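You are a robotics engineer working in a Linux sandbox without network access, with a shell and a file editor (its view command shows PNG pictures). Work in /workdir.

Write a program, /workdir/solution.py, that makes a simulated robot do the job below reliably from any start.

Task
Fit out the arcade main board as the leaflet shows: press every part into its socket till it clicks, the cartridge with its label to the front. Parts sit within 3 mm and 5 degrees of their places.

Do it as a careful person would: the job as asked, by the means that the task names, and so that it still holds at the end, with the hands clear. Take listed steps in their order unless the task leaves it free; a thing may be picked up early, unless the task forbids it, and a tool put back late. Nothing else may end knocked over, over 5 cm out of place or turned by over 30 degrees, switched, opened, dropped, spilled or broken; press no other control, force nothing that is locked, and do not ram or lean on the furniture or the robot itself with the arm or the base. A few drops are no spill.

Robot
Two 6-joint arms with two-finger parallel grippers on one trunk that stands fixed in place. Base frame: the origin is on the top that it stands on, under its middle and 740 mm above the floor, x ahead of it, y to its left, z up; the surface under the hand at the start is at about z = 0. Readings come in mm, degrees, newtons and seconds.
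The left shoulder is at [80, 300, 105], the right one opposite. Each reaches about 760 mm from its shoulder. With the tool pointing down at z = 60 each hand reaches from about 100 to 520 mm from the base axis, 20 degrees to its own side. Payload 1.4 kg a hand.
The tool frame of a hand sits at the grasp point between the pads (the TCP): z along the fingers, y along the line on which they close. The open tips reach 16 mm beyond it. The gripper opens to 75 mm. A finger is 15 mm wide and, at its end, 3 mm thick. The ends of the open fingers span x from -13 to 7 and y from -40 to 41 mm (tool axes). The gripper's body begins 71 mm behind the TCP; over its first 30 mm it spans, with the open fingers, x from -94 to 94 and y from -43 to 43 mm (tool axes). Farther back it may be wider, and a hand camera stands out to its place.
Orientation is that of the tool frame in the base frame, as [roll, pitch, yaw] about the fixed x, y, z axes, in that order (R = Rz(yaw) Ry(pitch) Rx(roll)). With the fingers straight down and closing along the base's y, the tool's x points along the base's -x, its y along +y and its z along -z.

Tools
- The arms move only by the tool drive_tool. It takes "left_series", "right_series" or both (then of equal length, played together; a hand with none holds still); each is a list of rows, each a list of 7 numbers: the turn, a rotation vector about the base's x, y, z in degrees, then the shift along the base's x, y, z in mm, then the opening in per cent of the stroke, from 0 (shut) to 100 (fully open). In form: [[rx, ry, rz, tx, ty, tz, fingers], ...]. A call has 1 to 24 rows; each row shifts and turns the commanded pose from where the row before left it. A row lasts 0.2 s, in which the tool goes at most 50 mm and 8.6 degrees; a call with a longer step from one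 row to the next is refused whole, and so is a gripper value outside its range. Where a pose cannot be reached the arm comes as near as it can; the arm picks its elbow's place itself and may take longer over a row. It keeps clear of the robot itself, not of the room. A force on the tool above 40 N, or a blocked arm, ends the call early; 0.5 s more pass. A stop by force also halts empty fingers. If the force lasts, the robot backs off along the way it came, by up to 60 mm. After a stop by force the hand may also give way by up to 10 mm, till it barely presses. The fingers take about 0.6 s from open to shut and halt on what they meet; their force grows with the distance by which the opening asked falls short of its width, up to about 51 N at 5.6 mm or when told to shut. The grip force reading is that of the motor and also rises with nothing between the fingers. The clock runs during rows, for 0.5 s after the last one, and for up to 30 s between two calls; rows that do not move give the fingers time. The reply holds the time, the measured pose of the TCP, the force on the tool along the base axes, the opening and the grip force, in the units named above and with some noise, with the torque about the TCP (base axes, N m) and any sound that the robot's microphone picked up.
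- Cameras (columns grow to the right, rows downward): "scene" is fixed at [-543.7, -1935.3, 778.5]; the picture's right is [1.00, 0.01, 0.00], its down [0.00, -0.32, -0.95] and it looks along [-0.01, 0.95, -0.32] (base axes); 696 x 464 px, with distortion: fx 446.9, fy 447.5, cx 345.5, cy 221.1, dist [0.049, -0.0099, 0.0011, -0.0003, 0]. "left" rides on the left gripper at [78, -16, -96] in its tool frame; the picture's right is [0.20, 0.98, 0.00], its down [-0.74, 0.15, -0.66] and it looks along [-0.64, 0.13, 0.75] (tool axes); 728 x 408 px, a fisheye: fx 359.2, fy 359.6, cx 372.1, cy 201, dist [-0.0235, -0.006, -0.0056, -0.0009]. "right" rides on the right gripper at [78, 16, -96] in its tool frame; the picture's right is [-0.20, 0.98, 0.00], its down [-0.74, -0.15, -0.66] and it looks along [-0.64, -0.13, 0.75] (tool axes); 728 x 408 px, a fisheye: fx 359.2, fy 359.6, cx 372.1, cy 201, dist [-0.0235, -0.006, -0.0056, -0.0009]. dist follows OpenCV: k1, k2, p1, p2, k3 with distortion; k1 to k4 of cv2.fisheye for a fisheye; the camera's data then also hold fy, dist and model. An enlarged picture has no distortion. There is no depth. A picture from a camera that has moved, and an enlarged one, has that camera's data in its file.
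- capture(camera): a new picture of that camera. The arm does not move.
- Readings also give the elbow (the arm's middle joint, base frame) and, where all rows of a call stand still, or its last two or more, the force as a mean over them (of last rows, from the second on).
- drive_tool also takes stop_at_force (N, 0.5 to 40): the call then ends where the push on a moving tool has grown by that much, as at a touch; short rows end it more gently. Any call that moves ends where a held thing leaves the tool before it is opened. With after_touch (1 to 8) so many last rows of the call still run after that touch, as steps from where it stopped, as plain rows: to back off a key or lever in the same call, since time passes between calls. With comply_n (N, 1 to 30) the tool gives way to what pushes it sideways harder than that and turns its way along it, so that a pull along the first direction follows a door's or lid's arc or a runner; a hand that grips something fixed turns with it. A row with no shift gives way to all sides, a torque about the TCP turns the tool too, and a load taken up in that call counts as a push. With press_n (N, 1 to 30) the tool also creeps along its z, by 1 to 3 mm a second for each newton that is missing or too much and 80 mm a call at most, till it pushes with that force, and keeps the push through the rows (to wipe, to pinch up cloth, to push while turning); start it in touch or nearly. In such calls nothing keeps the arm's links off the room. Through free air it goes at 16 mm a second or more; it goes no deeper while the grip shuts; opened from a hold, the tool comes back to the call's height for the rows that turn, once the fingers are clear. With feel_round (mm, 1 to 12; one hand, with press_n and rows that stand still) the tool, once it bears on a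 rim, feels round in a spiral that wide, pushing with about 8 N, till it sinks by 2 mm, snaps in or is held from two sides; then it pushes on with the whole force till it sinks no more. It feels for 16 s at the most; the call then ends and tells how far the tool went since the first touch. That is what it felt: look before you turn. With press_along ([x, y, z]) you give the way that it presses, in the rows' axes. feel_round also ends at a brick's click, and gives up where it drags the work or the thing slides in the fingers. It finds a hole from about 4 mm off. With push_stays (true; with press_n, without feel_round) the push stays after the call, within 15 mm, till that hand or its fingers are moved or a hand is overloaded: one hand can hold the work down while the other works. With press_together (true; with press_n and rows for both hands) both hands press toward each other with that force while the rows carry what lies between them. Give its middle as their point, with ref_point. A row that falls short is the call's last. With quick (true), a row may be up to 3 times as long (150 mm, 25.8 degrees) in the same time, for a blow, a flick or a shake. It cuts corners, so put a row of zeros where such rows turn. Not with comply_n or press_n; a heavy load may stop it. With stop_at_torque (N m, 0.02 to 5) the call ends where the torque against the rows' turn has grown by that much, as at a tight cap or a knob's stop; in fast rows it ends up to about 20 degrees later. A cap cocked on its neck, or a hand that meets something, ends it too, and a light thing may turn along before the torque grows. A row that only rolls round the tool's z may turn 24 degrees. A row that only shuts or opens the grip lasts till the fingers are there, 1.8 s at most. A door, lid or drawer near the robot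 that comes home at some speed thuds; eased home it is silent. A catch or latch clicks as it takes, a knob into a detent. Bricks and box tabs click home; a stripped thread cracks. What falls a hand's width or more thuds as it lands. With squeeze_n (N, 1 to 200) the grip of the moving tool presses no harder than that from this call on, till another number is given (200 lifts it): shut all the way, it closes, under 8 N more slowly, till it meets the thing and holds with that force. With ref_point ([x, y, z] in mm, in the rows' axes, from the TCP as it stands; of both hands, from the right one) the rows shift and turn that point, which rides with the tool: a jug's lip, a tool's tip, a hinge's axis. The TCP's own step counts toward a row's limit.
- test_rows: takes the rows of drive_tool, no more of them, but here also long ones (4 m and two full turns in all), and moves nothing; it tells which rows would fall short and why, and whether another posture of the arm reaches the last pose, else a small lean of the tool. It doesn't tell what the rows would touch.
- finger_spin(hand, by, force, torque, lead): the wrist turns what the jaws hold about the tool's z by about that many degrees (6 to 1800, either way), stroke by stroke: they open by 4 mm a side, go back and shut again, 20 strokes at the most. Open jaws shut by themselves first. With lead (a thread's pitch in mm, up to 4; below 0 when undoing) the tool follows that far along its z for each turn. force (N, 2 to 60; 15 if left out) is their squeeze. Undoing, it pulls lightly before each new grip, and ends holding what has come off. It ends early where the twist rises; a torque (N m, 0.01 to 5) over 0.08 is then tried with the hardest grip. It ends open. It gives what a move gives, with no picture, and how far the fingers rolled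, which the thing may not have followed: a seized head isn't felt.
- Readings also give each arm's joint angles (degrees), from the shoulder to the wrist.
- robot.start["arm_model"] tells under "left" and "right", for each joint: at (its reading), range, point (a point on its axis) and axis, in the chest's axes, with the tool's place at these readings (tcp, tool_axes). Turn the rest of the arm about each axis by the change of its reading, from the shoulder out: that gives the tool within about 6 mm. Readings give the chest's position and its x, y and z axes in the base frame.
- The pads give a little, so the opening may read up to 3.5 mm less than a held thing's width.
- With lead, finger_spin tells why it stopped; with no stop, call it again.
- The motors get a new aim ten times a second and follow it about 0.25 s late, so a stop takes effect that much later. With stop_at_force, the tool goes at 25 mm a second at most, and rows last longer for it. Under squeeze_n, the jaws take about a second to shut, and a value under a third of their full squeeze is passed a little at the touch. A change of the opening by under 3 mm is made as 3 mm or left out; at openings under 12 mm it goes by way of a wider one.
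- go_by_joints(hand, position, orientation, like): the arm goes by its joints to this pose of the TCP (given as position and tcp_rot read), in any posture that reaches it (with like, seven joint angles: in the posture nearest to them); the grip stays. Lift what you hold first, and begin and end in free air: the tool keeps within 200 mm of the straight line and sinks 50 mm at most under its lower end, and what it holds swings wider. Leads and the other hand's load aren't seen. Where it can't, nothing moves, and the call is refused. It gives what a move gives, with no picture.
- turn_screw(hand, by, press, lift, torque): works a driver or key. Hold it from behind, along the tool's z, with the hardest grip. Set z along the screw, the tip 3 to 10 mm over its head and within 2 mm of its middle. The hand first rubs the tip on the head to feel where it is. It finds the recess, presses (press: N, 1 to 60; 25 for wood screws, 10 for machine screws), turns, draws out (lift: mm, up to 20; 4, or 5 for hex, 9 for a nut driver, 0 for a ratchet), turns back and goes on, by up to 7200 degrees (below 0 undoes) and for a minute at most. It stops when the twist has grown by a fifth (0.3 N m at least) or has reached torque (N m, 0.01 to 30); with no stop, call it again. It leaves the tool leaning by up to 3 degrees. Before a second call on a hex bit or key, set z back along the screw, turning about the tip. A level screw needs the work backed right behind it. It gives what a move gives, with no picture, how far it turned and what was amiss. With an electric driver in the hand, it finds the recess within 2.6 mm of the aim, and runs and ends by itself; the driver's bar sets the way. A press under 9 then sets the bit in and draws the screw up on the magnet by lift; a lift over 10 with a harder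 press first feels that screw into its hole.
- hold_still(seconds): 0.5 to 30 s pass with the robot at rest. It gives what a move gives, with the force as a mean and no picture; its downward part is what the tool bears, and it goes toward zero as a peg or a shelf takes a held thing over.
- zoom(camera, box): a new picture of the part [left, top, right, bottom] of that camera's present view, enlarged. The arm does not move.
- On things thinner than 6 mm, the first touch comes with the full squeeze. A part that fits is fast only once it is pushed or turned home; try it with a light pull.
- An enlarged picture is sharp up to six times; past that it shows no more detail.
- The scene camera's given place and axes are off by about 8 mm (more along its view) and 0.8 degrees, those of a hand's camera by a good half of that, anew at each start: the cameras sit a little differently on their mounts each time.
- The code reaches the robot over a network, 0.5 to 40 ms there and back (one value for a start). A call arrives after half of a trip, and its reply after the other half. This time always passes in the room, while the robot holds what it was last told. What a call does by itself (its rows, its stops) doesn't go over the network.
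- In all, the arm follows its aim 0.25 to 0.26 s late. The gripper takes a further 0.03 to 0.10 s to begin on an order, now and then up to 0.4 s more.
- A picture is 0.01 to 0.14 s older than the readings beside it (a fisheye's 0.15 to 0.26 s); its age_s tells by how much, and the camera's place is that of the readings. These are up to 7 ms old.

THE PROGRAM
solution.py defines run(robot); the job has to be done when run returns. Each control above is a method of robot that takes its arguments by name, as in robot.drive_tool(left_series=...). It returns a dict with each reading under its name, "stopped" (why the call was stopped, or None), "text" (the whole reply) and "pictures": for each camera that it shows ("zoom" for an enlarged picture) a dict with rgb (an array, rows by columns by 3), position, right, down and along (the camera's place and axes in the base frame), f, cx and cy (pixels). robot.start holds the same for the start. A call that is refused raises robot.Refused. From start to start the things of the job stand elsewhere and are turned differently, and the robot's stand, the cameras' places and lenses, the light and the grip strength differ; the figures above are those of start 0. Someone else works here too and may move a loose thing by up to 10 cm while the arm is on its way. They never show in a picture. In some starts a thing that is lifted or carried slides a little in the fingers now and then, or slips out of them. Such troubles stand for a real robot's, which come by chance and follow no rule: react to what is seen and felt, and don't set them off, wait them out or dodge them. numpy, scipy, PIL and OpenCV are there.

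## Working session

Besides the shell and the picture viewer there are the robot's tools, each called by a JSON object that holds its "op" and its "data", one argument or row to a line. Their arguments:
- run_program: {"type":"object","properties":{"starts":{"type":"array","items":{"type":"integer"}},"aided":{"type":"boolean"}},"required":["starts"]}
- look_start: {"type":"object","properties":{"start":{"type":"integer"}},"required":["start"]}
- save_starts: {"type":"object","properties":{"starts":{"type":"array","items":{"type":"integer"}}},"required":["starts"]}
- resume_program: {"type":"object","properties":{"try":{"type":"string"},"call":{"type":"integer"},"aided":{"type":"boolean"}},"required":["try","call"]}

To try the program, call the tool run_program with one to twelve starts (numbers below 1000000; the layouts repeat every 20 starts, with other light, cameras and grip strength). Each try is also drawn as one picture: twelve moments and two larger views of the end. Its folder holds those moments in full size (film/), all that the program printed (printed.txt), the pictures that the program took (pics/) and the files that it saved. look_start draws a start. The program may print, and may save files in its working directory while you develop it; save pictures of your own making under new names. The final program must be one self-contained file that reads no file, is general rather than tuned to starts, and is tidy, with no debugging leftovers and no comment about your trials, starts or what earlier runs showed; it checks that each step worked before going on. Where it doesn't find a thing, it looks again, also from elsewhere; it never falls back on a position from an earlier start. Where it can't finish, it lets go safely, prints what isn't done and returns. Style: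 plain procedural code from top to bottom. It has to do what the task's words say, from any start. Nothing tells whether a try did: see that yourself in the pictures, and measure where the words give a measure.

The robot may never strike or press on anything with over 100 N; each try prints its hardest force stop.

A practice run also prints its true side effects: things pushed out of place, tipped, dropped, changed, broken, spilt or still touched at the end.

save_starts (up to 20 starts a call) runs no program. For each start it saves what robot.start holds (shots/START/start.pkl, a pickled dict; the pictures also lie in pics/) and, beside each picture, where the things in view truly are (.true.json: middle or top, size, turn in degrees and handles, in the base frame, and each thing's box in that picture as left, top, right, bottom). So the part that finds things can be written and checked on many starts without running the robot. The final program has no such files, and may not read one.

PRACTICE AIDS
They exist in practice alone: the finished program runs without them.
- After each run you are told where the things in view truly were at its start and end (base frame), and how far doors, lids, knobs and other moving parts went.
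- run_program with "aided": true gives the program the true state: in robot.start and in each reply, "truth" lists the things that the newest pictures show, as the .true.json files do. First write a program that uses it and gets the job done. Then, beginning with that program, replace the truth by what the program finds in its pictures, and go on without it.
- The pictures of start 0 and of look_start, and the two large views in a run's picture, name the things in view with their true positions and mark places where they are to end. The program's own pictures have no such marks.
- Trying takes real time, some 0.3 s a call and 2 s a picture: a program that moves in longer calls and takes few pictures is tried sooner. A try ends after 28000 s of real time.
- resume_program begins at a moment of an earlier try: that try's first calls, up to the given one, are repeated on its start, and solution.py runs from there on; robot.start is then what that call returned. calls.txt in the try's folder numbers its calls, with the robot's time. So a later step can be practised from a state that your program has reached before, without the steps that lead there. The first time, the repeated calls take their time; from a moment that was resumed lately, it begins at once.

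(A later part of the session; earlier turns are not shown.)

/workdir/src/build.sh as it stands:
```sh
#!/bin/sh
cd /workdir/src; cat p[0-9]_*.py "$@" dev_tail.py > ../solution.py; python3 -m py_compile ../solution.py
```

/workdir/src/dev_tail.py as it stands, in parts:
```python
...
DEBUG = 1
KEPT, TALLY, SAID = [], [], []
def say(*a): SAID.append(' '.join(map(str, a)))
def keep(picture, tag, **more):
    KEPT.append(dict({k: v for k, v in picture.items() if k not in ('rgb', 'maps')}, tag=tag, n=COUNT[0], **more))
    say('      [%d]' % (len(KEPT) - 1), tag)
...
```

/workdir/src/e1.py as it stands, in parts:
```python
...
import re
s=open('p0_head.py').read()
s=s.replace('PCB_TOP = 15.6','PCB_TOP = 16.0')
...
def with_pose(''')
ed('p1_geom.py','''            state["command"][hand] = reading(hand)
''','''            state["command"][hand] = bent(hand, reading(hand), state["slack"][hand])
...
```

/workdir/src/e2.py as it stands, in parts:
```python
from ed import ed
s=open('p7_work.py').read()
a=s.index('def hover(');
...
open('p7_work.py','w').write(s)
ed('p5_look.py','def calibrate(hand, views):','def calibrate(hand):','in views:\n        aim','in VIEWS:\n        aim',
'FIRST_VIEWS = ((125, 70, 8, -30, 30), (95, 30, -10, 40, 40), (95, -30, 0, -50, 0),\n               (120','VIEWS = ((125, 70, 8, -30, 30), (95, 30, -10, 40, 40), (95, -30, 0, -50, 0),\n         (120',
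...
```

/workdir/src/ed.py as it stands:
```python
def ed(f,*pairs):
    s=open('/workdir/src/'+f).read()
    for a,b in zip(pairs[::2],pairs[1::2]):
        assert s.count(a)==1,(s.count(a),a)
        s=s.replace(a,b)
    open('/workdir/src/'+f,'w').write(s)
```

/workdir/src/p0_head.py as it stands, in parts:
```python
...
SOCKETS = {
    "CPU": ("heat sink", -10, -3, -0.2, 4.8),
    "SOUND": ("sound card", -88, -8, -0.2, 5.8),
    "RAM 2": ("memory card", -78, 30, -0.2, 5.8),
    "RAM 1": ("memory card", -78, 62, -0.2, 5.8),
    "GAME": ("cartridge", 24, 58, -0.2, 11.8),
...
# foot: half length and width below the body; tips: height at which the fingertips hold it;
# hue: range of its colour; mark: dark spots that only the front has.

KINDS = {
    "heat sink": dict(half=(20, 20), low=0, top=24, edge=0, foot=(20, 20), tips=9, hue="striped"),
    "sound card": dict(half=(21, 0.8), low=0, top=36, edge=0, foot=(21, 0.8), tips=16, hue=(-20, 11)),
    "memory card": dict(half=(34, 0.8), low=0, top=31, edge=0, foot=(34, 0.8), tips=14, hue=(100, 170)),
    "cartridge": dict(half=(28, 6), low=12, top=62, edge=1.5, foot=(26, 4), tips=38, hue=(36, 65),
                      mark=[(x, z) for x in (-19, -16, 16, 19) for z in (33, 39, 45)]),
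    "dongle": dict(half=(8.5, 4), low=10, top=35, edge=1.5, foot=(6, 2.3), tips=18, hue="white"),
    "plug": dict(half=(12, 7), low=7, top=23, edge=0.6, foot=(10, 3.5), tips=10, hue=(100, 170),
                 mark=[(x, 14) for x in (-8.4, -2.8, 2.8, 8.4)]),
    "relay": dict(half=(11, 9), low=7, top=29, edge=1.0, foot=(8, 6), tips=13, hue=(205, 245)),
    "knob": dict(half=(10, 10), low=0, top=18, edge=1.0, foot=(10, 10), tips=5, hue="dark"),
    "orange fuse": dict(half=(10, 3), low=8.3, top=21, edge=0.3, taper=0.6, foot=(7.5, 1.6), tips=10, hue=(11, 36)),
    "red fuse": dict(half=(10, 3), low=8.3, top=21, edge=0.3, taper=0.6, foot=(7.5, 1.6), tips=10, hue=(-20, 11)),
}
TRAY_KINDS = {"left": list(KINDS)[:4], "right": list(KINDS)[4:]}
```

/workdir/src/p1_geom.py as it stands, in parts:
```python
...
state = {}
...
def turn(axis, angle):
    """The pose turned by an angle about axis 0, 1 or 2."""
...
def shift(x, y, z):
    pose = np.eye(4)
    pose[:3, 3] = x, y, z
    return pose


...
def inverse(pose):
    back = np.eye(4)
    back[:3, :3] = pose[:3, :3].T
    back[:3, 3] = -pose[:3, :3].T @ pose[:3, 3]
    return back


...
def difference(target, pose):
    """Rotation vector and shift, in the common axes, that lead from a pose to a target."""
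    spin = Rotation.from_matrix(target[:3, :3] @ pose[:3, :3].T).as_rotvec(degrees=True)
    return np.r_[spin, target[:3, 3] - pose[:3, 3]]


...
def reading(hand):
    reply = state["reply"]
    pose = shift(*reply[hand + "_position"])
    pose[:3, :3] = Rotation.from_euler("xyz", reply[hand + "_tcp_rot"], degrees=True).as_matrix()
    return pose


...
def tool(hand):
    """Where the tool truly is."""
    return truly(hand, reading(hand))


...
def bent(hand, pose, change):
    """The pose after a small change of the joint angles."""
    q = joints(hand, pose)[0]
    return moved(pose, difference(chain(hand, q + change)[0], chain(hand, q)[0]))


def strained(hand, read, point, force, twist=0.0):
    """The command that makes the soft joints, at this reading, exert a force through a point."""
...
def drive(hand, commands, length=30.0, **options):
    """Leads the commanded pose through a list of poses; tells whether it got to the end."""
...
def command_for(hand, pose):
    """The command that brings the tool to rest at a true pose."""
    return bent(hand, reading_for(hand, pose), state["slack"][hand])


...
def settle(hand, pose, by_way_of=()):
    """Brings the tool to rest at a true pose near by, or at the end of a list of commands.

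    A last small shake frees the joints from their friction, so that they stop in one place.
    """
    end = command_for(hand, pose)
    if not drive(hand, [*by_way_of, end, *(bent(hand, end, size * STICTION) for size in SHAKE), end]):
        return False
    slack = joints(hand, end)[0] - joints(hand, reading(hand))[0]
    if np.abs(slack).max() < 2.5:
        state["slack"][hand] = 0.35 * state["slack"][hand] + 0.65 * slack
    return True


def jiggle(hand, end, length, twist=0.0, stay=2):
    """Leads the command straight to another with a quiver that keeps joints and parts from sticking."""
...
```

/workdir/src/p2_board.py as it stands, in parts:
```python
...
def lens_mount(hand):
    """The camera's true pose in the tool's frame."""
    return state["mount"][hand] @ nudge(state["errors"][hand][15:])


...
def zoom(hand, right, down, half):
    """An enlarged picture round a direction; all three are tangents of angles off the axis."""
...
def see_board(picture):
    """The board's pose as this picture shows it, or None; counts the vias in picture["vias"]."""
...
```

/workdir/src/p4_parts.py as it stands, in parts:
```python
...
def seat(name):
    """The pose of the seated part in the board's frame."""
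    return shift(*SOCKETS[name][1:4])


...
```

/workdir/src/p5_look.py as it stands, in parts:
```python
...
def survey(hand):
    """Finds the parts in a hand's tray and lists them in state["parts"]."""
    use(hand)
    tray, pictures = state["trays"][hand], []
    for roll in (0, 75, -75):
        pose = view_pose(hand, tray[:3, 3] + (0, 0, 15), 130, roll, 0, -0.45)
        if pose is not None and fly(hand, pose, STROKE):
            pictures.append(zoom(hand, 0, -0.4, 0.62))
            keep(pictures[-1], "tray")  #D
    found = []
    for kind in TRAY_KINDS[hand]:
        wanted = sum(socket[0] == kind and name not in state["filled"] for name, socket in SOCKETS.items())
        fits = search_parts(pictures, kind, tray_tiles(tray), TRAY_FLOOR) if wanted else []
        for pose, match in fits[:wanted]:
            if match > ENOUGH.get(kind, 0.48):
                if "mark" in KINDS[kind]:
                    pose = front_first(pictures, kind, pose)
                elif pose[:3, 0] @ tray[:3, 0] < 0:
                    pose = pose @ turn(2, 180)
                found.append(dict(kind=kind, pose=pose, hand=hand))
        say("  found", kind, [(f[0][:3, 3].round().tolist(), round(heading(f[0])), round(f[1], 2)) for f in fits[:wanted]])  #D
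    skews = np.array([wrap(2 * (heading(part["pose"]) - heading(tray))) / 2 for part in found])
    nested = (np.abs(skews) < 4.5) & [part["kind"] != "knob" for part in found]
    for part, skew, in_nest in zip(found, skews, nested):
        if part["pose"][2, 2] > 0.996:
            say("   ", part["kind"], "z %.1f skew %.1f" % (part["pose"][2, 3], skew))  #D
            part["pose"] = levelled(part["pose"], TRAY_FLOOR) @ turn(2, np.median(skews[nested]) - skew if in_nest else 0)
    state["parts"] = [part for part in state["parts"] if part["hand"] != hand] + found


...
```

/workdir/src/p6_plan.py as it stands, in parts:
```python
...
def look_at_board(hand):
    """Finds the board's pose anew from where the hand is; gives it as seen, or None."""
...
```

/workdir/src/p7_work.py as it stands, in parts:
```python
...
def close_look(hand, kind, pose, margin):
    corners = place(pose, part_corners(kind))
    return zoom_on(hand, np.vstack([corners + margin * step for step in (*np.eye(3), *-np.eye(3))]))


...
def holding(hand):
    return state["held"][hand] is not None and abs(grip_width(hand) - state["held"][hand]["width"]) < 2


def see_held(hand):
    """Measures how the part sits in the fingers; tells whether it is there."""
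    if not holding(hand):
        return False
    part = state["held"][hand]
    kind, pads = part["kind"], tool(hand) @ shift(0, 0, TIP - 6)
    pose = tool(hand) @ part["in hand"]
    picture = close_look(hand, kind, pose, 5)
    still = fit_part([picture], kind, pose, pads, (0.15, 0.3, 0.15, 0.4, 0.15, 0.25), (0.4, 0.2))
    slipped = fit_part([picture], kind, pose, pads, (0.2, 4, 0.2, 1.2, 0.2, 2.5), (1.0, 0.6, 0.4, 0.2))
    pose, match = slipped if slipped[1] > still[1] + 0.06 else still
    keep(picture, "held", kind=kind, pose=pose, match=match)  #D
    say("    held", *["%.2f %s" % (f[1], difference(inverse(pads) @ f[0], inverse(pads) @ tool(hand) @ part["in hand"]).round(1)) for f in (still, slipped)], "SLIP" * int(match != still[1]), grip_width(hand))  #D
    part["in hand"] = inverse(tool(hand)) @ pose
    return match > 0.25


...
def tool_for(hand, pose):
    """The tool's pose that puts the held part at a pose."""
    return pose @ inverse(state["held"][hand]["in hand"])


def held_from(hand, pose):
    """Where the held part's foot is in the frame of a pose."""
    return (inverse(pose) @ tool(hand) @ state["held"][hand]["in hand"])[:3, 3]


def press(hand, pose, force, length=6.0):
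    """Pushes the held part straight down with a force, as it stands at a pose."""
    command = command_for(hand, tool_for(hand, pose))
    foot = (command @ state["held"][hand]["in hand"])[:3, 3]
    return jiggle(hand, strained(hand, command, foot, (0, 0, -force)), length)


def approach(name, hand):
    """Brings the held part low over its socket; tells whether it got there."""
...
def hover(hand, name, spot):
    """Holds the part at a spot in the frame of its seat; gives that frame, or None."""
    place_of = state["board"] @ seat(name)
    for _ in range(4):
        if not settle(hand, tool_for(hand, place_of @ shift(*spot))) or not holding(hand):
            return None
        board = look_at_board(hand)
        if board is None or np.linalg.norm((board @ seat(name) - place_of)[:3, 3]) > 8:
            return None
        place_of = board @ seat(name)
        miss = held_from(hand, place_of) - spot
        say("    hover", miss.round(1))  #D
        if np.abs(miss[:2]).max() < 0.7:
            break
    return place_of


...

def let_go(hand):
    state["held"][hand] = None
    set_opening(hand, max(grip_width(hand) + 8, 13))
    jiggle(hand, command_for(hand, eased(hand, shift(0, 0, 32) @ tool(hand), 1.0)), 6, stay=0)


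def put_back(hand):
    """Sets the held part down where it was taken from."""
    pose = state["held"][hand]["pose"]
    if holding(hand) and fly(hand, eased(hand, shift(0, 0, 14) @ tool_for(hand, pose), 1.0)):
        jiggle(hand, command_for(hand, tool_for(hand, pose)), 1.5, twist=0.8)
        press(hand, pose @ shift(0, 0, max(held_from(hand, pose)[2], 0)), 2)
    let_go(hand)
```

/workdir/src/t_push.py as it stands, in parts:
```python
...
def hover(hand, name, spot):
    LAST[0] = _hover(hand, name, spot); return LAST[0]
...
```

{"op": "resume_program", "data": {
  "try": "runs/015_start43",
  "call": 310
}}

```text
start 43: the program ran to its end; ended at 655 s after 27 calls; force stops 0; side effects: mb relay1 is still touched; picture: runs/020_start43/film.png
truly, at the start (base frame, mm): arcade main board middle [227.0, -15.0, 16.0], turned -168.0 degrees; volume knob middle [320.0, -293.0, 14.0], turned -90.0 degrees; large heat sink middle [224.0, 237.0, 17.0], turned -95.0 degrees; memory card middle [341.0, 306.0, 21.0], turned -95.0 degrees; memory card middle [285.0, 310.0, 21.0], turned -95.0 degrees; sound card middle [226.0, 321.0, 23.0], turned -95.0 degrees; blue relay middle [210.0, -245.0, 20.0], turned -90.0 degrees; blue relay middle [210.0, -293.0, 20.0], turned -90.0 degrees; red fuse middle [292.0, -201.0, 16.0], turned -86.0 degrees; orange fuse middle [258.0, -197.0, 16.0], turned -90.0 degrees; terminal plug middle [320.0, -197.0, 17.0], turned -90.0 degrees; terminal plug middle [320.0, -245.0, 17.0], turned -90.0 degrees; wireless dongle middle [258.0, -293.0, 23.0], turned -90.0 degrees; game cartridge middle [313.0, 227.0, 36.0], turned -95.0 degrees; card tray middle [272.0, 275.0, 7.0], turned -95.0 degrees; component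 tray middle [270.0, -245.0, 7.0], turned -90.0 degrees
truly, at the end (base frame, mm): arcade main board middle [266.0, -16.0, 16.0], turned -168.0 degrees; volume knob middle [320.0, -293.0, 14.0], turned -90.0 degrees; large heat sink middle [276.0, -11.0, 28.0], turned -167.0 degrees; memory card middle [349.0, -28.0, 32.0], turned -167.0 degrees; memory card middle [356.0, -60.0, 32.0], turned -167.0 degrees; sound card middle [351.0, 11.0, 34.0], turned -167.0 degrees; blue relay middle [351.0, 58.0, 31.0], turned -166.0 degrees; blue relay middle [210.0, -293.0, 20.0], turned -90.0 degrees; terminal plug middle [176.0, -50.0, 27.0], turned -167.0 degrees; terminal plug middle [185.0, -91.0, 27.0], turned -167.0 degrees; game cartridge middle [255.0, -77.0, 47.0], turned -167.0 degrees; yellow t-shirt middle [249.0, 517.0, 32.0], its own corners (two of the hem, then the upper outer ends) [[245.0, 596.0, 1.0], [253.0, 524.0, 1.0], [151.0, 468.0, 1.0], [326.0, 572.0, 1.0]], the middle of its top edge [227.0, 433.0, 5.0], 20% lying open; main board leaflet middle [507.0, -33.0, 133.0], turned -91.0 degrees; card tray middle [272.0, 276.0, 7.0], turned -94.0 degrees; component tray middle [270.0, -245.0, 7.0], turned -90.0 degrees; yellow filament spool middle [530.0, 551.0, 90.0], turned -105.0 degrees
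pecks  | slips 0 stops 0 calls 27 pics 12
```

```bash
cd /workdir/runs; d=$(ls -d 0*_start43 | tail -1); grep "FEEL\|DRIVE" $d/debug.txt | cut -c1-420
```

```text
FEEL (0, 0) [-0.1  0.2  0.2  0.3 -0.1  6.7] [-2.4, -2.2, -1.4] -> [ 0.3 -1.   1.   0.3 -0.1  1.2] [-0.8, -0.8, -0.5] 15 ['the right tool went since the first touch: [0.6, 0.4, -4.6]', 'heard: snap', 'stopped in row 3 (right hand): it sank and bears again, or is held from two sides; the commanded pose is now the measured one']
```

```bash
cd /workdir/src; cat > t_feel.py <<'E'

def seen(hand, name):
    picture = zoom(hand, 0, -0.15, 0.7); board = see_board(picture); keep(picture, "board", board=board)
    return None if board is None else difference(inverse(board @ seat(name)) @ tool(hand) @ state["held"][hand]["in hand"], np.eye(4)).round(1)
OFF = [(2.5, 0), (-2.5, 0), (0, 2.5), (2, -2), (-2, 2), (0, -2.5), (3, 1), (-3, -1), (1.5, -2.5), (-2, 2.5), (2.5, 0), (0, 2.5), (-2.5, 0), (0, -2)]
def insert(name, hand):
    depth = SOCKETS[name][4] - SOCKETS[name][3]; robot = state["robot"]
    if not approach(name, hand): return False
    for offset in (OFF[list(SOCKETS).index(name)], (0, 0), (0, 0)):
        place_of = hover(hand, name, (*offset, depth + 3.5))
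        jiggle(hand, command_for(hand, tool_for(hand, place_of @ shift(*offset, depth - 3))), 1.2, stay=1)
        a = seen(hand, name); t = state["reply"]["clock"]
        r = robot.drive_tool(**{hand + "_series": [[0, 0, 0, 0, 0, 0, 0]] * 3}, press_n=20 if name == "GAME" else 14, feel_round=4, press_along=[0, 0, -1])
        state["reply"] = r
        say("FEEL", name, offset, a, "->", seen(hand, name), round(r["clock"] - t), [l[-75:] for l in r["text"].replace("; the commanded pose is now the measured one", "").splitlines() if not l.startswith(("left", "right", "clock", "chest"))])
        state["command"][hand] = reading(hand)
        if "snap" in r["text"]: return True
        drive(hand, [shift(0, 0, 14) @ state["command"][hand]], 3)
        look_at_board(hand); see_held(hand)
    return False
def see_held(hand): return holding(hand)
HOWMANY = 14
E
python3 resume.py 015_start43 "CPU" t_feel.py
```

```text
resume at call 61
```

{"op": "resume_program", "data": {
  "try": "runs/015_start43",
  "call": 61
}}

```text
start 43: the program crashed; ended at 1290 s after 480 calls; force stops 4, the hardest at 44 N; side effects: none; picture: runs/021_start43/film.png
truly, at the start (base frame, mm): arcade main board middle [227.0, -15.0, 16.0], turned -168.0 degrees; volume knob middle [320.0, -293.0, 14.0], turned -90.0 degrees; large heat sink middle [224.0, 237.0, 17.0], turned -95.0 degrees; memory card middle [341.0, 306.0, 21.0], turned -95.0 degrees; memory card middle [285.0, 310.0, 21.0], turned -95.0 degrees; sound card middle [226.0, 321.0, 23.0], turned -95.0 degrees; blue relay middle [210.0, -245.0, 20.0], turned -90.0 degrees; blue relay middle [210.0, -293.0, 20.0], turned -90.0 degrees; red fuse middle [292.0, -201.0, 16.0], turned -86.0 degrees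; orange fuse middle [258.0, -197.0, 16.0], turned -90.0 degrees; terminal plug middle [320.0, -197.0, 17.0], turned -90.0 degrees; terminal plug middle [320.0, -245.0, 17.0], turned -90.0 degrees; wireless dongle middle [258.0, -293.0, 23.0], turned -90.0 degrees; game cartridge middle [313.0, 227.0, 36.0], turned -95.0 degrees; card tray middle [272.0, 275.0, 7.0], turned -95.0 degrees; component tray middle [270.0, -245.0, 7.0], turned -90.0 degrees
truly, at the end (base frame, mm): arcade main board middle [236.0, -5.0, 16.0], turned -162.0 degrees; volume knob middle [320.0, -293.0, 14.0], turned -90.0 degrees; large heat sink middle [204.0, 227.0, 21.0], turned -94.0 degrees; memory card middle [433.0, 257.0, 2.0], turned -83.0 degrees; memory card middle [295.0, 300.0, 21.0], turned -94.0 degrees; sound card middle [259.0, 283.0, 7.0], turned -102.0 degrees; blue relay middle [210.0, -197.0, 20.0], turned -90.0 degrees; blue relay middle [210.0, -245.0, 20.0], turned -90.0 degrees; blue relay middle [210.0, -293.0, 20.0], turned -90.0 degrees; red fuse middle [292.0, -201.0, 16.0], turned -86.0 degrees; orange fuse middle [258.0, -197.0, 16.0], turned -90.0 degrees; terminal plug middle [320.0, -197.0, 17.0], turned -90.0 degrees; terminal plug middle [320.0, -245.0, 17.0], turned -90.0 degrees; wireless dongle middle [258.0, -293.0, 23.0], turned -90.0 degrees; game cartridge middle [308.0, 270.0, 32.0], turned 153.0 degrees; card tray middle [283.0, 264.0, 7.0], turned -94.0 degrees
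FAILED CPU plan True held True call 46
FAILED CPU plan True held False call 74
FAILED CPU plan True held True call 145
FAILED CPU plan True held True call 219
FAILED SOUND plan True held False call 251
FAILED SOUND plan True held False call 275
FAILED SOUND plan True held True call 348
FAILED SOUND plan False held False call 368
FAILED RAM 2 plan True held False call 386
FAILED RAM 2 plan True held True call 460
pecks  | slips 0 stops 5 calls 480 pics 198
Traceback (most recent call last):
  File "solution.py", line 1685, in run
    try: main(rec)
         ~~~~^^^^^
  File "solution.py", line 1632, in test
    for name in names[:HOWMANY]: fit_socket(name)
                                 ~~~~~~~~~~^^^^^^
  File "solution.py", line 1681, in fit_socket
    _fit_socket(name)
    ~~~~~~~~~~~^^^^^^
  File "solution.py", line 1590, in fit_socket
    survey(hand)
    ~~~~~~^^^^^^
  File "solution.py", line 1123, in survey
    nested = (np.abs(skews) < 4.5) & [part["kind"] != "knob" for part in found]
             ~~~~~~~~~~~~~~~~~~~~~~^~~~~~~~~~~~~~~~~~~~~~~~~~~~~~~~~~~~~~~~~~~~
TypeError: ufunc 'bitwise_and' not supported for the input types, and the inputs could not be safely coerced to any supported types according to the casting rule ''safe''
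```

```bash
cd /workdir/runs; d=$(ls -d 0*_start43 | tail -1); grep "FEEL\|DRIVE" $d/debug.txt | cut -c1-300 | sed 's/the \(left\|right\) tool went since the first touch/went/'
```

```text
FEEL CPU (2.5, 0) [ 0.   0.3  0.1  1.  -0.1  3.9] -> [ 0.1  0.9 -0.2  0.1  0.7  1.3] 17 ['went: [0.2, -0.1, -0.2]']
FEEL CPU (0, 0) [-0.3 -0.3  0.   0.2  0.7  1.5] -> [-0.1 -0.6 -0.1  0.2  0.7  1.3] 17 ['went: [0.2, -0.1, -0.1]']
FEEL CPU (0, 0) [ 0.1 -0.5 -0.2  0.2  0.8  1.5] -> [-0.1 -0.8 -0.3  0.2  0.8  1.3] 17 ['went: [0.2, -0.1, -0.1]']
   DRIVE ["left joints allow a turn about the tool's z of: [60.0, -190.0]", 'stops so far: 1, the hardest at 41 N', 'stopped in row 3 (left hand): the force on the tool passed its limit at 41 N (the readings are from after the stop); the commanded pose is now the measured one']
FEEL CPU (2.5, 0) [0.1 0.4 0.2 0.5 1.  2.1] -> [-0.1  4.7  1.4 -0.9  0.9 -0. ] 18 ['went: [-0.2, -0.4, -2.2]', 'stops so far: 1, the hardest at 41 N']
FEEL CPU (0, 0) [ 0.5  1.2 -0.4  4.1  0.9 -2.6] -> [-0.2  1.5  0.3  3.8  0.6 -2.6] 17 ['went: [0.1, 0.0, -0.1]', 'stops so far: 1, the hardest at 41 N']
FEEL CPU (0, 0) [ 0.5  1.4  0.1  3.9  0.7 -2.6] -> [-5.4 -3.6  0.4  4.9  0.3 -0.3] 17 ['went: [1.5, -1.8, 2.4]', 'stops so far: 1, the hardest at 41 N']
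   DRIVE ["left joints allow a turn about the tool's z of: [60.0, -200.0]", 'stops so far: 2, the hardest at 44 N', 'stopped in row 1 (left hand): the force on the tool passed its limit at 44 N (the readings are from after the stop); the commanded pose is now the measured one']
FEEL CPU (2.5, 0) [ 0.7 -2.3  0.2  1.3 -4.7  1.2] -> [ 2.5  3.3  0.1 -0.4 -3.1  2. ] 18 ['went: [-0.4, -1.0, 0.9]', 'stops so far: 2, the hardest at 44 N']
FEEL CPU (0, 0) [-1.7 -2.8  0.8 11.9 -8.   0.6] -> [-2.2 -2.6  0.6 11.4 -7.7  0.4] 17 ['went: [0.5, -0.5, -0.2]', 'stops so far: 2, the hardest at 44 N']
FEEL CPU (0, 0) [-0.8 -0.   0.1 -0.8 -2.6  0. ] -> [ 3.2  2.   0.3 -3.4  0.   0.3] 17 ['went: [1.9, -0.6, 0.1]', 'stops so far: 2, the hardest at 44 N']
   DRIVE ["left joints allow a turn about the tool's z of: [210.0, -40.0]", 'stops so far: 3, the hardest at 44 N', 'stopped in row 2 (left hand): the force on the tool passed its limit at 42 N (the readings are from after the stop); the commanded pose is now the measured one']
FEEL SOUND (-2.5, 0) [ 2.1 -1.9  0.2 26.8  1.1  5.4] -> [ 1.3 -1.3 -0.4 26.7  0.9  5.4] 17 ['went: [-0.2, -0.3, 0.0]', 'stops so far: 3, the hardest at 44 N']
FEEL SOUND (0, 0) [-5.8 -2.9  1.8 27.   1.5  5.5] -> [-6.8 -3.7  1.2 27.   1.   5.6] 17 ['went: [0.3, 0.1, 0.0]', 'stops so far: 3, the hardest at 44 N']
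FEEL SOUND (0, 0) [-5.7 -2.5  1.7 27.3  1.6  5.5] -> [-6.2 -3.2  1.4 27.4  1.3  5.6] 17 ['went: [0.3, 0.0, 0.0]', 'stops so far: 3, the hardest at 44 N']
   DRIVE ["left joints allow a turn about the tool's z of: [210.0, -30.0]", 'stops so far: 4, the hardest at 44 N', 'stopped in row 4 (left hand): the force on the tool passed its limit at 40 N (the readings are from after the stop); the commanded pose is now the measured one']
   DRIVE ['left hand out of reach, approached as far as the arm can: row 16 (row 16: joint 4 at its end (1 is at the shoulder); short by 5.0 mm and 3.0 degrees)', "left joints allow a turn about the tool's z of: [50.0, -60.0]", 'stops so far: 4, the hardest at 44 N']
FEEL RAM 2 (0, 2.5) [ 2.5  0.3  0.3 19.9 -2.9  4.9] -> [ 3.  -0.7  0.8 19.9 -2.   5.3] 17 ['went: [0.6, -0.6, 0.4]', 'stops so far: 4, the hardest at 44 N']
FEEL RAM 2 (0, 0) [-0.9 -4.9  0.6 19.1 -0.2  3.3] -> [-0.9 -5.1  0.8 18.8 -0.2  3.2] 17 ['went: [0.4, 0.1, -0.2]', 'stops so far: 4, the hardest at 44 N']
FEEL RAM 2 (0, 0) [-1.  -4.5  0.8 18.3 -0.1  3.1] -> [-0.9 -3.8  1.  17.4 -0.2  2.9] 17 ['went: [0.7, 0.1, -0.1]', 'stops so far: 4, the hardest at 44 N']
```

```bash
cd /workdir/src; cat > e3.py <<'E'
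from ed import ed
ed('p7_work.py','''(0.15, 0.3, 0.15, 0.4, 0.15, 0.25), (0.4, 0.2))''','''(0.15, 0.3, 0.15, 0.25, 0.3, 0.05), (0.4, 0.2))''',
'''(0.2, 4, 0.2, 1.2, 0.2, 2.5), (1.0, 0.6, 0.4, 0.2))
    pose, match = slipped if slipped[1] > still[1] + 0.06 else still''','''(0.15, 4, 0.15, 0.2, 0.3, 2.5), (1.0, 0.6, 0.4, 0.2))
    pose, match = slipped if slipped[1] > still[1] + 0.08 else still''',
'''def press(hand, pose, force, length=6.0):
    """Pushes the held part straight down with a force, as it stands at a pose."""
    command = command_for(hand, tool_for(hand, pose))
    foot = (command @ state["held"][hand]["in hand"])[:3, 3]
    return jiggle(hand, strained(hand, command, foot, (0, 0, -force)), length)
''','''def press(hand, pose, force, sway=0.0):
    """Pushes the held part straight down with a force, as it stands at a pose.

    With sway, a sideways force then goes round twice and works the part down a socket's lead-in.
    """
    command = command_for(hand, tool_for(hand, pose))
    foot = (command @ state["held"][hand]["in hand"])[:3, 3]
    if not jiggle(hand, strained(hand, command, foot, (0, 0, -force)), 6):
        return False
    sizes = np.interp(range(19), (0, 4, 13, 18), (0, sway, sway, 0))
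    return not sway or drive(hand, [strained(hand, command, foot, turn(2, 45 * i)[:3, :3] @ (size, 0, -force))
                                    for i, size in enumerate(sizes)])
''',
'''        if np.abs(miss[:2]).max() < 0.7:
            break
    return place_of
''','''        if np.abs(miss[:2]).max() < 0.7:
            break
    return place_of if np.abs(miss).max() < 3 else None
''')
s=open('p7_work.py').read()
a=s.index('def insert(');b=s.index('def let_go(')
s=s[:a]+'''def push_home(name, hand, place_of, hopeful):
    """Lowers the part and presses it; gives how far it had sunk into the socket under a light push."""
    model, depth = KINDS[SOCKETS[name][0]], SOCKETS[name][4] - SOCKETS[name][3]

    def now():
        return place_of @ shift(0, 0, np.clip(held_from(hand, place_of)[2], 0, depth + 3))

    jiggle(hand, command_for(hand, tool_for(hand, place_of @ shift(0, 0, depth - 4))), 1.3, stay=1)
    say("    down", held_from(hand, place_of).round(1), state["reply"][hand + "_contact_force"])  #D
    going = state["clicked"] or press(hand, now(), 3) and press(hand, now(), 5, sway=3.0)
    sunk = depth - held_from(hand, place_of)[2]
    say("    push 6", held_from(hand, place_of).round(1), "of", depth, state["reply"][hand + "_contact_force"])  #D
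    force = 6  #D
    if going and (sunk > model["free"] or hopeful):
        for force in range(12, model["push"] + 1, 5):
            if state["clicked"] or not press(hand, now(), force):
                break
            say("    push", force, held_from(hand, place_of).round(1), "of", depth, state["reply"][hand + "_contact_force"])  #D
    press(hand, place_of @ shift(*held_from(hand, place_of)), 1)
    TALLY.append((name, sum(t[0] == name for t in TALLY), force, bool(state["clicked"])))  #D
    return sunk


def insert(name, hand):
    """Brings the held part over its socket and presses it home; tells whether it clicked."""
    part, depth = state["held"][hand], SOCKETS[name][4] - SOCKETS[name][3]
    place_of = None
    for attempt, (along, across) in enumerate(SEARCH):
        if place_of is None and not approach(name, hand) or not see_held(hand):
            return False
        offset = inverse(part["in hand"])[:2, :2] @ (along, across)
        place_of = hover(hand, name, (*offset, depth + 3))
        if place_of is None:
            continue
        state["clicked"] = False
        sunk = push_home(name, hand, place_of @ shift(*offset, 0), attempt % 3 == 1)
        if DEBUG > 1 or not state["clicked"]:  #D
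            look_at_board(hand); keep(close_look(hand, part["kind"], tool(hand) @ part["in hand"], 5), "seated" if state["clicked"] else "touch", kind=part["kind"], pose=tool(hand) @ part["in hand"], name=name)  #D
        say("    rest", held_from(hand, place_of).round(1), "attempt", attempt, "CLICK" * int(state["clicked"]))  #D
        if state["clicked"]:
            return True
        # A picture leaves open how far off the part is along the line of sight; the rim tells.
        ray = (part["in hand"] - lens_mount(hand))[:3, 3]
        error = np.clip(0.8 * (1.2 - sunk), -2, 2.5) / -(tool(hand)[2, :3] @ ray)
        part["in hand"] = shift(*error * ray) @ part["in hand"]
        jiggle(hand, command_for(hand, tool_for(hand, place_of @ shift(*offset, depth + 6))), 2.5, twist=0.8)
    return False


# Where the part is tried next, along and across the fingers, as long as it meets the socket's rim.
SEARCH = ((0, 0), (0, 0), (0, 0), (1.5, 0), (-1.5, 0), (0, 0), (0, 1.5), (0, -1.5), (3, 0), (-3, 0))


'''+s[b:]
s=s.replace("max(held_from(hand, pose)[2], 0)), 2)","max(held_from(hand, pose)[2], 0)), 2, sway=1.2)")
open('p7_work.py','w').write(s)
s=open('p0_head.py').read()
a=s.index('KINDS = {');b=s.index('TRAY_KINDS')
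s=s[:a]+'''KINDS = {
    "heat sink": dict(half=(20, 20), low=0, top=24, edge=0, foot=(20, 20), tips=9, free=3, push=27,
                      hue="striped"),
    "sound card": dict(half=(21, 0.8), low=0, top=36, edge=0, foot=(21, 0.8), tips=16, free=3, push=22,
                       hue=(-20, 11)),
    "memory card": dict(half=(34, 0.8), low=0, top=31, edge=0, foot=(34, 0.8), tips=14, free=3, push=22,
                        hue=(100, 170)),
    "cartridge": dict(half=(28, 6), low=12, top=62, edge=1.5, foot=(26, 4), tips=38, free=3, push=32,
                      hue=(36, 65), mark=[(x, z) for x in (-19, -16, 16, 19) for z in (33, 39, 45)]),
    "dongle": dict(half=(8.5, 4), low=10, top=35, edge=1.5, foot=(6, 2.3), tips=18, free=0.5, push=22,
                   hue="white"),
    "plug": dict(half=(12, 7), low=7, top=23, edge=0.6, foot=(10, 3.5), tips=10, free=0.5, push=22,
                 hue=(100, 170), mark=[(x, 14) for x in (-8.4, -2.8, 2.8, 8.4)]),
    "relay": dict(half=(11, 9), low=7, top=29, edge=1.0, foot=(8, 6), tips=13, free=0.5, push=22,
                  hue=(205, 245)),
    "knob": dict(half=(10, 10), low=0, top=18, edge=1.0, foot=(10, 10), tips=5, free=3, push=22,
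                 hue="dark"),
    "orange fuse": dict(half=(10, 3), low=8.3, top=21, edge=0.3, foot=(7.5, 1.6), tips=10, free=0.5, push=22,
                        hue=(11, 36), taper=0.6),
    "red fuse": dict(half=(10, 3), low=8.3, top=21, edge=0.3, foot=(7.5, 1.6), tips=10, free=0.5, push=22,
                     hue=(-20, 11), taper=0.6),
}
'''+s[b:]
s=s.replace("# hue: range of its colour;","# free: how far it sinks into its socket under a light push, at the least; push: the most it gets;\n# hue: range of its colour;")
open('p0_head.py','w').write(s)
ed('p5_look.py','nested = (np.abs(skews) < 4.5) & [part["kind"] != "knob" for part in found]','nested = np.array([abs(skew) < 4.5 and part["kind"] != "knob" for part, skew in zip(found, skews)], bool)')
E
python3 e3.py; cat > t_off.py <<'E'

OFF = [(2, 0, 0), (-2, 0, 0), (0, 2, 0), (1.5, -1.5, 0), (-1.5, 1.5, 0), (0, 0, 3), (0, 0, -3), (-2, -1, 0), (0, 0, 3), (-1.5, 1.5, 0), (0, 0, -3), (0, 2, 0), (-2, 0, 0), (0, 0, -3)]
_hover, DONE = hover, set()
def hover(hand, name, spot):
    if name not in DONE:
        DONE.add(name); x, y, e = OFF[list(SOCKETS).index(name)]
        part = state["held"][hand]; ray = (part["in hand"] - lens_mount(hand))[:3, 3]
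        part["in hand"] = shift(*e * ray / np.linalg.norm(ray)) @ part["in hand"]
        say("OFFSET", name, x, y, e)
        place_of = _hover(hand, name, np.add(spot, (x, y, 0)))
        return None if place_of is None else place_of @ shift(x, y, 0)
    return _hover(hand, name, spot)
HOWMANY = 14
E
python3 resume.py 015_start44 "CPU" t_off.py
```

```text
resume at call 65
```

{"op": "resume_program", "data": {
  "try": "runs/015_start44",
  "call": 65
}}

```text
start 44: the program ran to its end; ended at 1118 s after 510 calls; force stops 0; side effects: none; picture: runs/022_start44/film.png
truly, at the start (base frame, mm): arcade main board middle [300.0, -153.0, 16.0], turned -178.0 degrees; volume knob middle [356.0, -452.0, 14.0], turned 45.0 degrees; large heat sink middle [311.0, 83.0, 17.0], turned 165.0 degrees; memory card middle [387.0, 166.0, 21.0], turned -97.0 degrees; memory card middle [331.0, 173.0, 21.0], turned -97.0 degrees; sound card middle [273.0, 186.0, 23.0], turned -97.0 degrees; blue relay middle [280.0, -351.0, 20.0], turned 37.0 degrees; blue relay middle [260.0, -395.0, 20.0], turned -90.0 degrees; blue relay middle [260.0, -443.0, 20.0], turned -90.0 degrees; red fuse middle [345.0, -398.0, 16.0], turned -98.0 degrees; orange fuse middle [321.0, -351.0, 16.0], turned -123.0 degrees; terminal plug middle [370.0, -347.0, 17.0], turned -90.0 degrees; terminal plug middle [370.0, -395.0, 17.0], turned -90.0 degrees; wireless dongle middle [308.0, -443.0, 23.0], turned -90.0 degrees; game cartridge middle [356.0, 88.0, 36.0], turned -97.0 degrees; yellow t-shirt middle [299.0, 367.0, 32.0], its own corners (two of the hem, then the upper outer ends) [[295.0, 446.0, 1.0], [303.0, 374.0, 1.0], [201.0, 318.0, 1.0], [376.0, 422.0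, 1.0]], the middle of its top edge [277.0, 283.0, 5.0], 20% lying open
truly, at the end (base frame, mm): arcade main board middle [251.0, -89.0, 16.0], turned -178.0 degrees; volume knob middle [159.0, -33.0, 32.0], turned -131.0 degrees; large heat sink middle [261.0, -86.0, 28.0], turned -177.0 degrees; memory card middle [330.0, -116.0, 32.0], turned -178.0 degrees; memory card middle [331.0, -148.0, 32.0], turned 2.0 degrees; sound card middle [339.0, -78.0, 34.0], turned -178.0 degrees; blue relay middle [347.0, -31.0, 30.0], turned 2.0 degrees; blue relay middle [311.0, -33.0, 30.0], turned -178.0 degrees; blue relay middle [275.0, -34.0, 30.0], turned 2.0 degrees; red fuse middle [237.0, -34.0, 26.0], turned -178.0 degrees; orange fuse middle [203.0, -35.0, 26.0], turned -178.0 degrees; terminal plug middle [157.0, -149.0, 27.0], turned -178.0 degrees; terminal plug middle [156.0, -107.0, 27.0], turned -178.0 degrees; wireless dongle middle [154.0, -67.0, 33.0], turned -178.0 degrees; game cartridge middle [229.0, -148.0, 47.0], turned -178.0 degrees; yellow t-shirt middle [299.0, 367.0, 32.0], its own corners (two of the hem, then the upper outer ends) [[295.0, 446.0, 1.0], [303.0, 374.0, 1.0], [201.0, 318.0, 1.0], [376.0, 422.0, 1.0]], the middle of its top edge [277.0, 283.0, 5.0], 20% lying open
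pecks RAM 2:0/22- RAM 2:1/17 KEYS:0/6- KEYS:1/22 K3:0/6- K3:1/22 10 A:0/6- 10 A:1/22 | slips 0 stops 0 calls 510 pics 163
```

```bash
cd /workdir/runs; d=$(ls -d 0*_start44 | tail -1); grep "OFFSET\|DRIVE\|down\|push 6\|rest\|SLIP" $d/debug.txt | sed 's/ of .*//; s/\] \[.*/]/' | awk '/OFFSET|SLIP|DRIVE/{printf "\n"} {printf "%s", $0}' | tr -s ' ' | cut -c1-420
```

```text
OFFSET CPU 2 0 0 down [0.3 1.1 4. ] push 6 [-2.9 -0.4 0.6] rest [-4.4 0. -1.7] attempt 0 CLICK
OFFSET SOUND -2 0 0 down [0.6 0.2 3.1] push 6 [ 2.5 0.2 -0.6] rest [ 3.2 0.6 -1.1] attempt 0 CLICK
OFFSET RAM 2 0 2 0 down [0.3 1.6 5.8] push 6 [-1.2 2.3 -0.8] rest [-0.2 3.3 -0.8] attempt 0 down [0.4 0.9 6.4] push 6 [ 1. -0.3 1.8] rest [2.7 0.8 1.1] attempt 1 CLICK
OFFSET RAM 1 1.5 -1.5 0 down [-0.6 0.7 3.8] push 6 [ 1.2 1.1 -1.5] rest [ 0. 2.2 -1. ] attempt 0 CLICK
OFFSET GAME -1.5 1.5 0 down [ 0.9 0.3 10.5] push 6 [ 3.2 -1.6 6.4] rest [ 4.4 -0.7 -0.3] attempt 0 CLICK
OFFSET USB 0 0 3 down [0.9 0.2 6.5] push 6 [2. 0.7 3.7] rest [ 2.2 -0.1 -2.7] attempt 0 CLICK
OFFSET KEYS 0 0 -3 down [ 0.8 -0.5 7.2] push 6 [ 0.7 -0. 6.9] rest [ 0.7 -0.5 7. ] attempt 0 down [ 0.7 -0.7 6.9] push 6 [ 0.5 -0.1 6.3] rest [ 1.1 -0.7 1. ] attempt 1 CLICK
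OFFSET STICK -2 -1 0 down [1.4 0.6 5.4] push 6 [1.2 1.2 4.7] rest [ 1.5 0.8 -0.3] attempt 0 CLICK
OFFSET K1 0 0 3 down [-0.3 0.6 4.3] push 6 [-2.4 1.1 2.3] rest [-2.7 1.5 -2.6] attempt 0 CLICK
OFFSET K2 -1.5 1.5 0 down [ 0.3 -0.7 6.1] push 6 [ 0.8 -0.8 4.7] rest [ 1.6 -1.8 -0.1] attempt 0 CLICK
OFFSET K3 0 0 -3 down [ 0.8 -0.1 8.3] push 6 [0.9 0.4 7.4] rest [ 1.3 -0.1 7.9] attempt 0 down [-0.2 0.1 7.4] push 6 [0.4 0. 5.9] rest [ 0.8 -0.3 0.7] attempt 1 CLICK
OFFSET VOL 0 2 0 down [-0. -2.4 7.8] push 6 [ 1. -2.6 0.9] rest [ 0.9 -3.2 -0.2] attempt 0 CLICK
OFFSET 5 A -2 0 0 down [-0.5 -0.6 6.2] push 6 [1.7 0.4 5.3] rest [ 2.4 -0.2 -0.7] attempt 0 CLICK
OFFSET 10 A 0 0 -3 down [ 0.8 -0.4 8.3] push 6 [ 1.4 -0. 7.3] rest [ 1.5 -0.5 7.7] attempt 0 down [ 0.5 -0.2 7.1] push 6 [0.2 0.6 5.8] rest [0.1 0.5 0.3] attempt 1 CLICK
```

```bash
cd /workdir/src; python3 - <<'E'
from ed import ed
ed('p1_geom.py','''    if np.abs(slack).max() < 2.5:
        state["slack"][hand] = 0.35 * state["slack"][hand] + 0.65 * slack
    return True
''','''    if np.abs(slack).max() > 3:
        say("   DRIVE astray", slack.round(1))  #D
        state["command"][hand] = bent(hand, reading(hand), state["slack"][hand])
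        return False
    state["slack"][hand] = 0.35 * state["slack"][hand] + 0.65 * slack
    return True
''')
E
./build.sh
```

```text
(no output)
```

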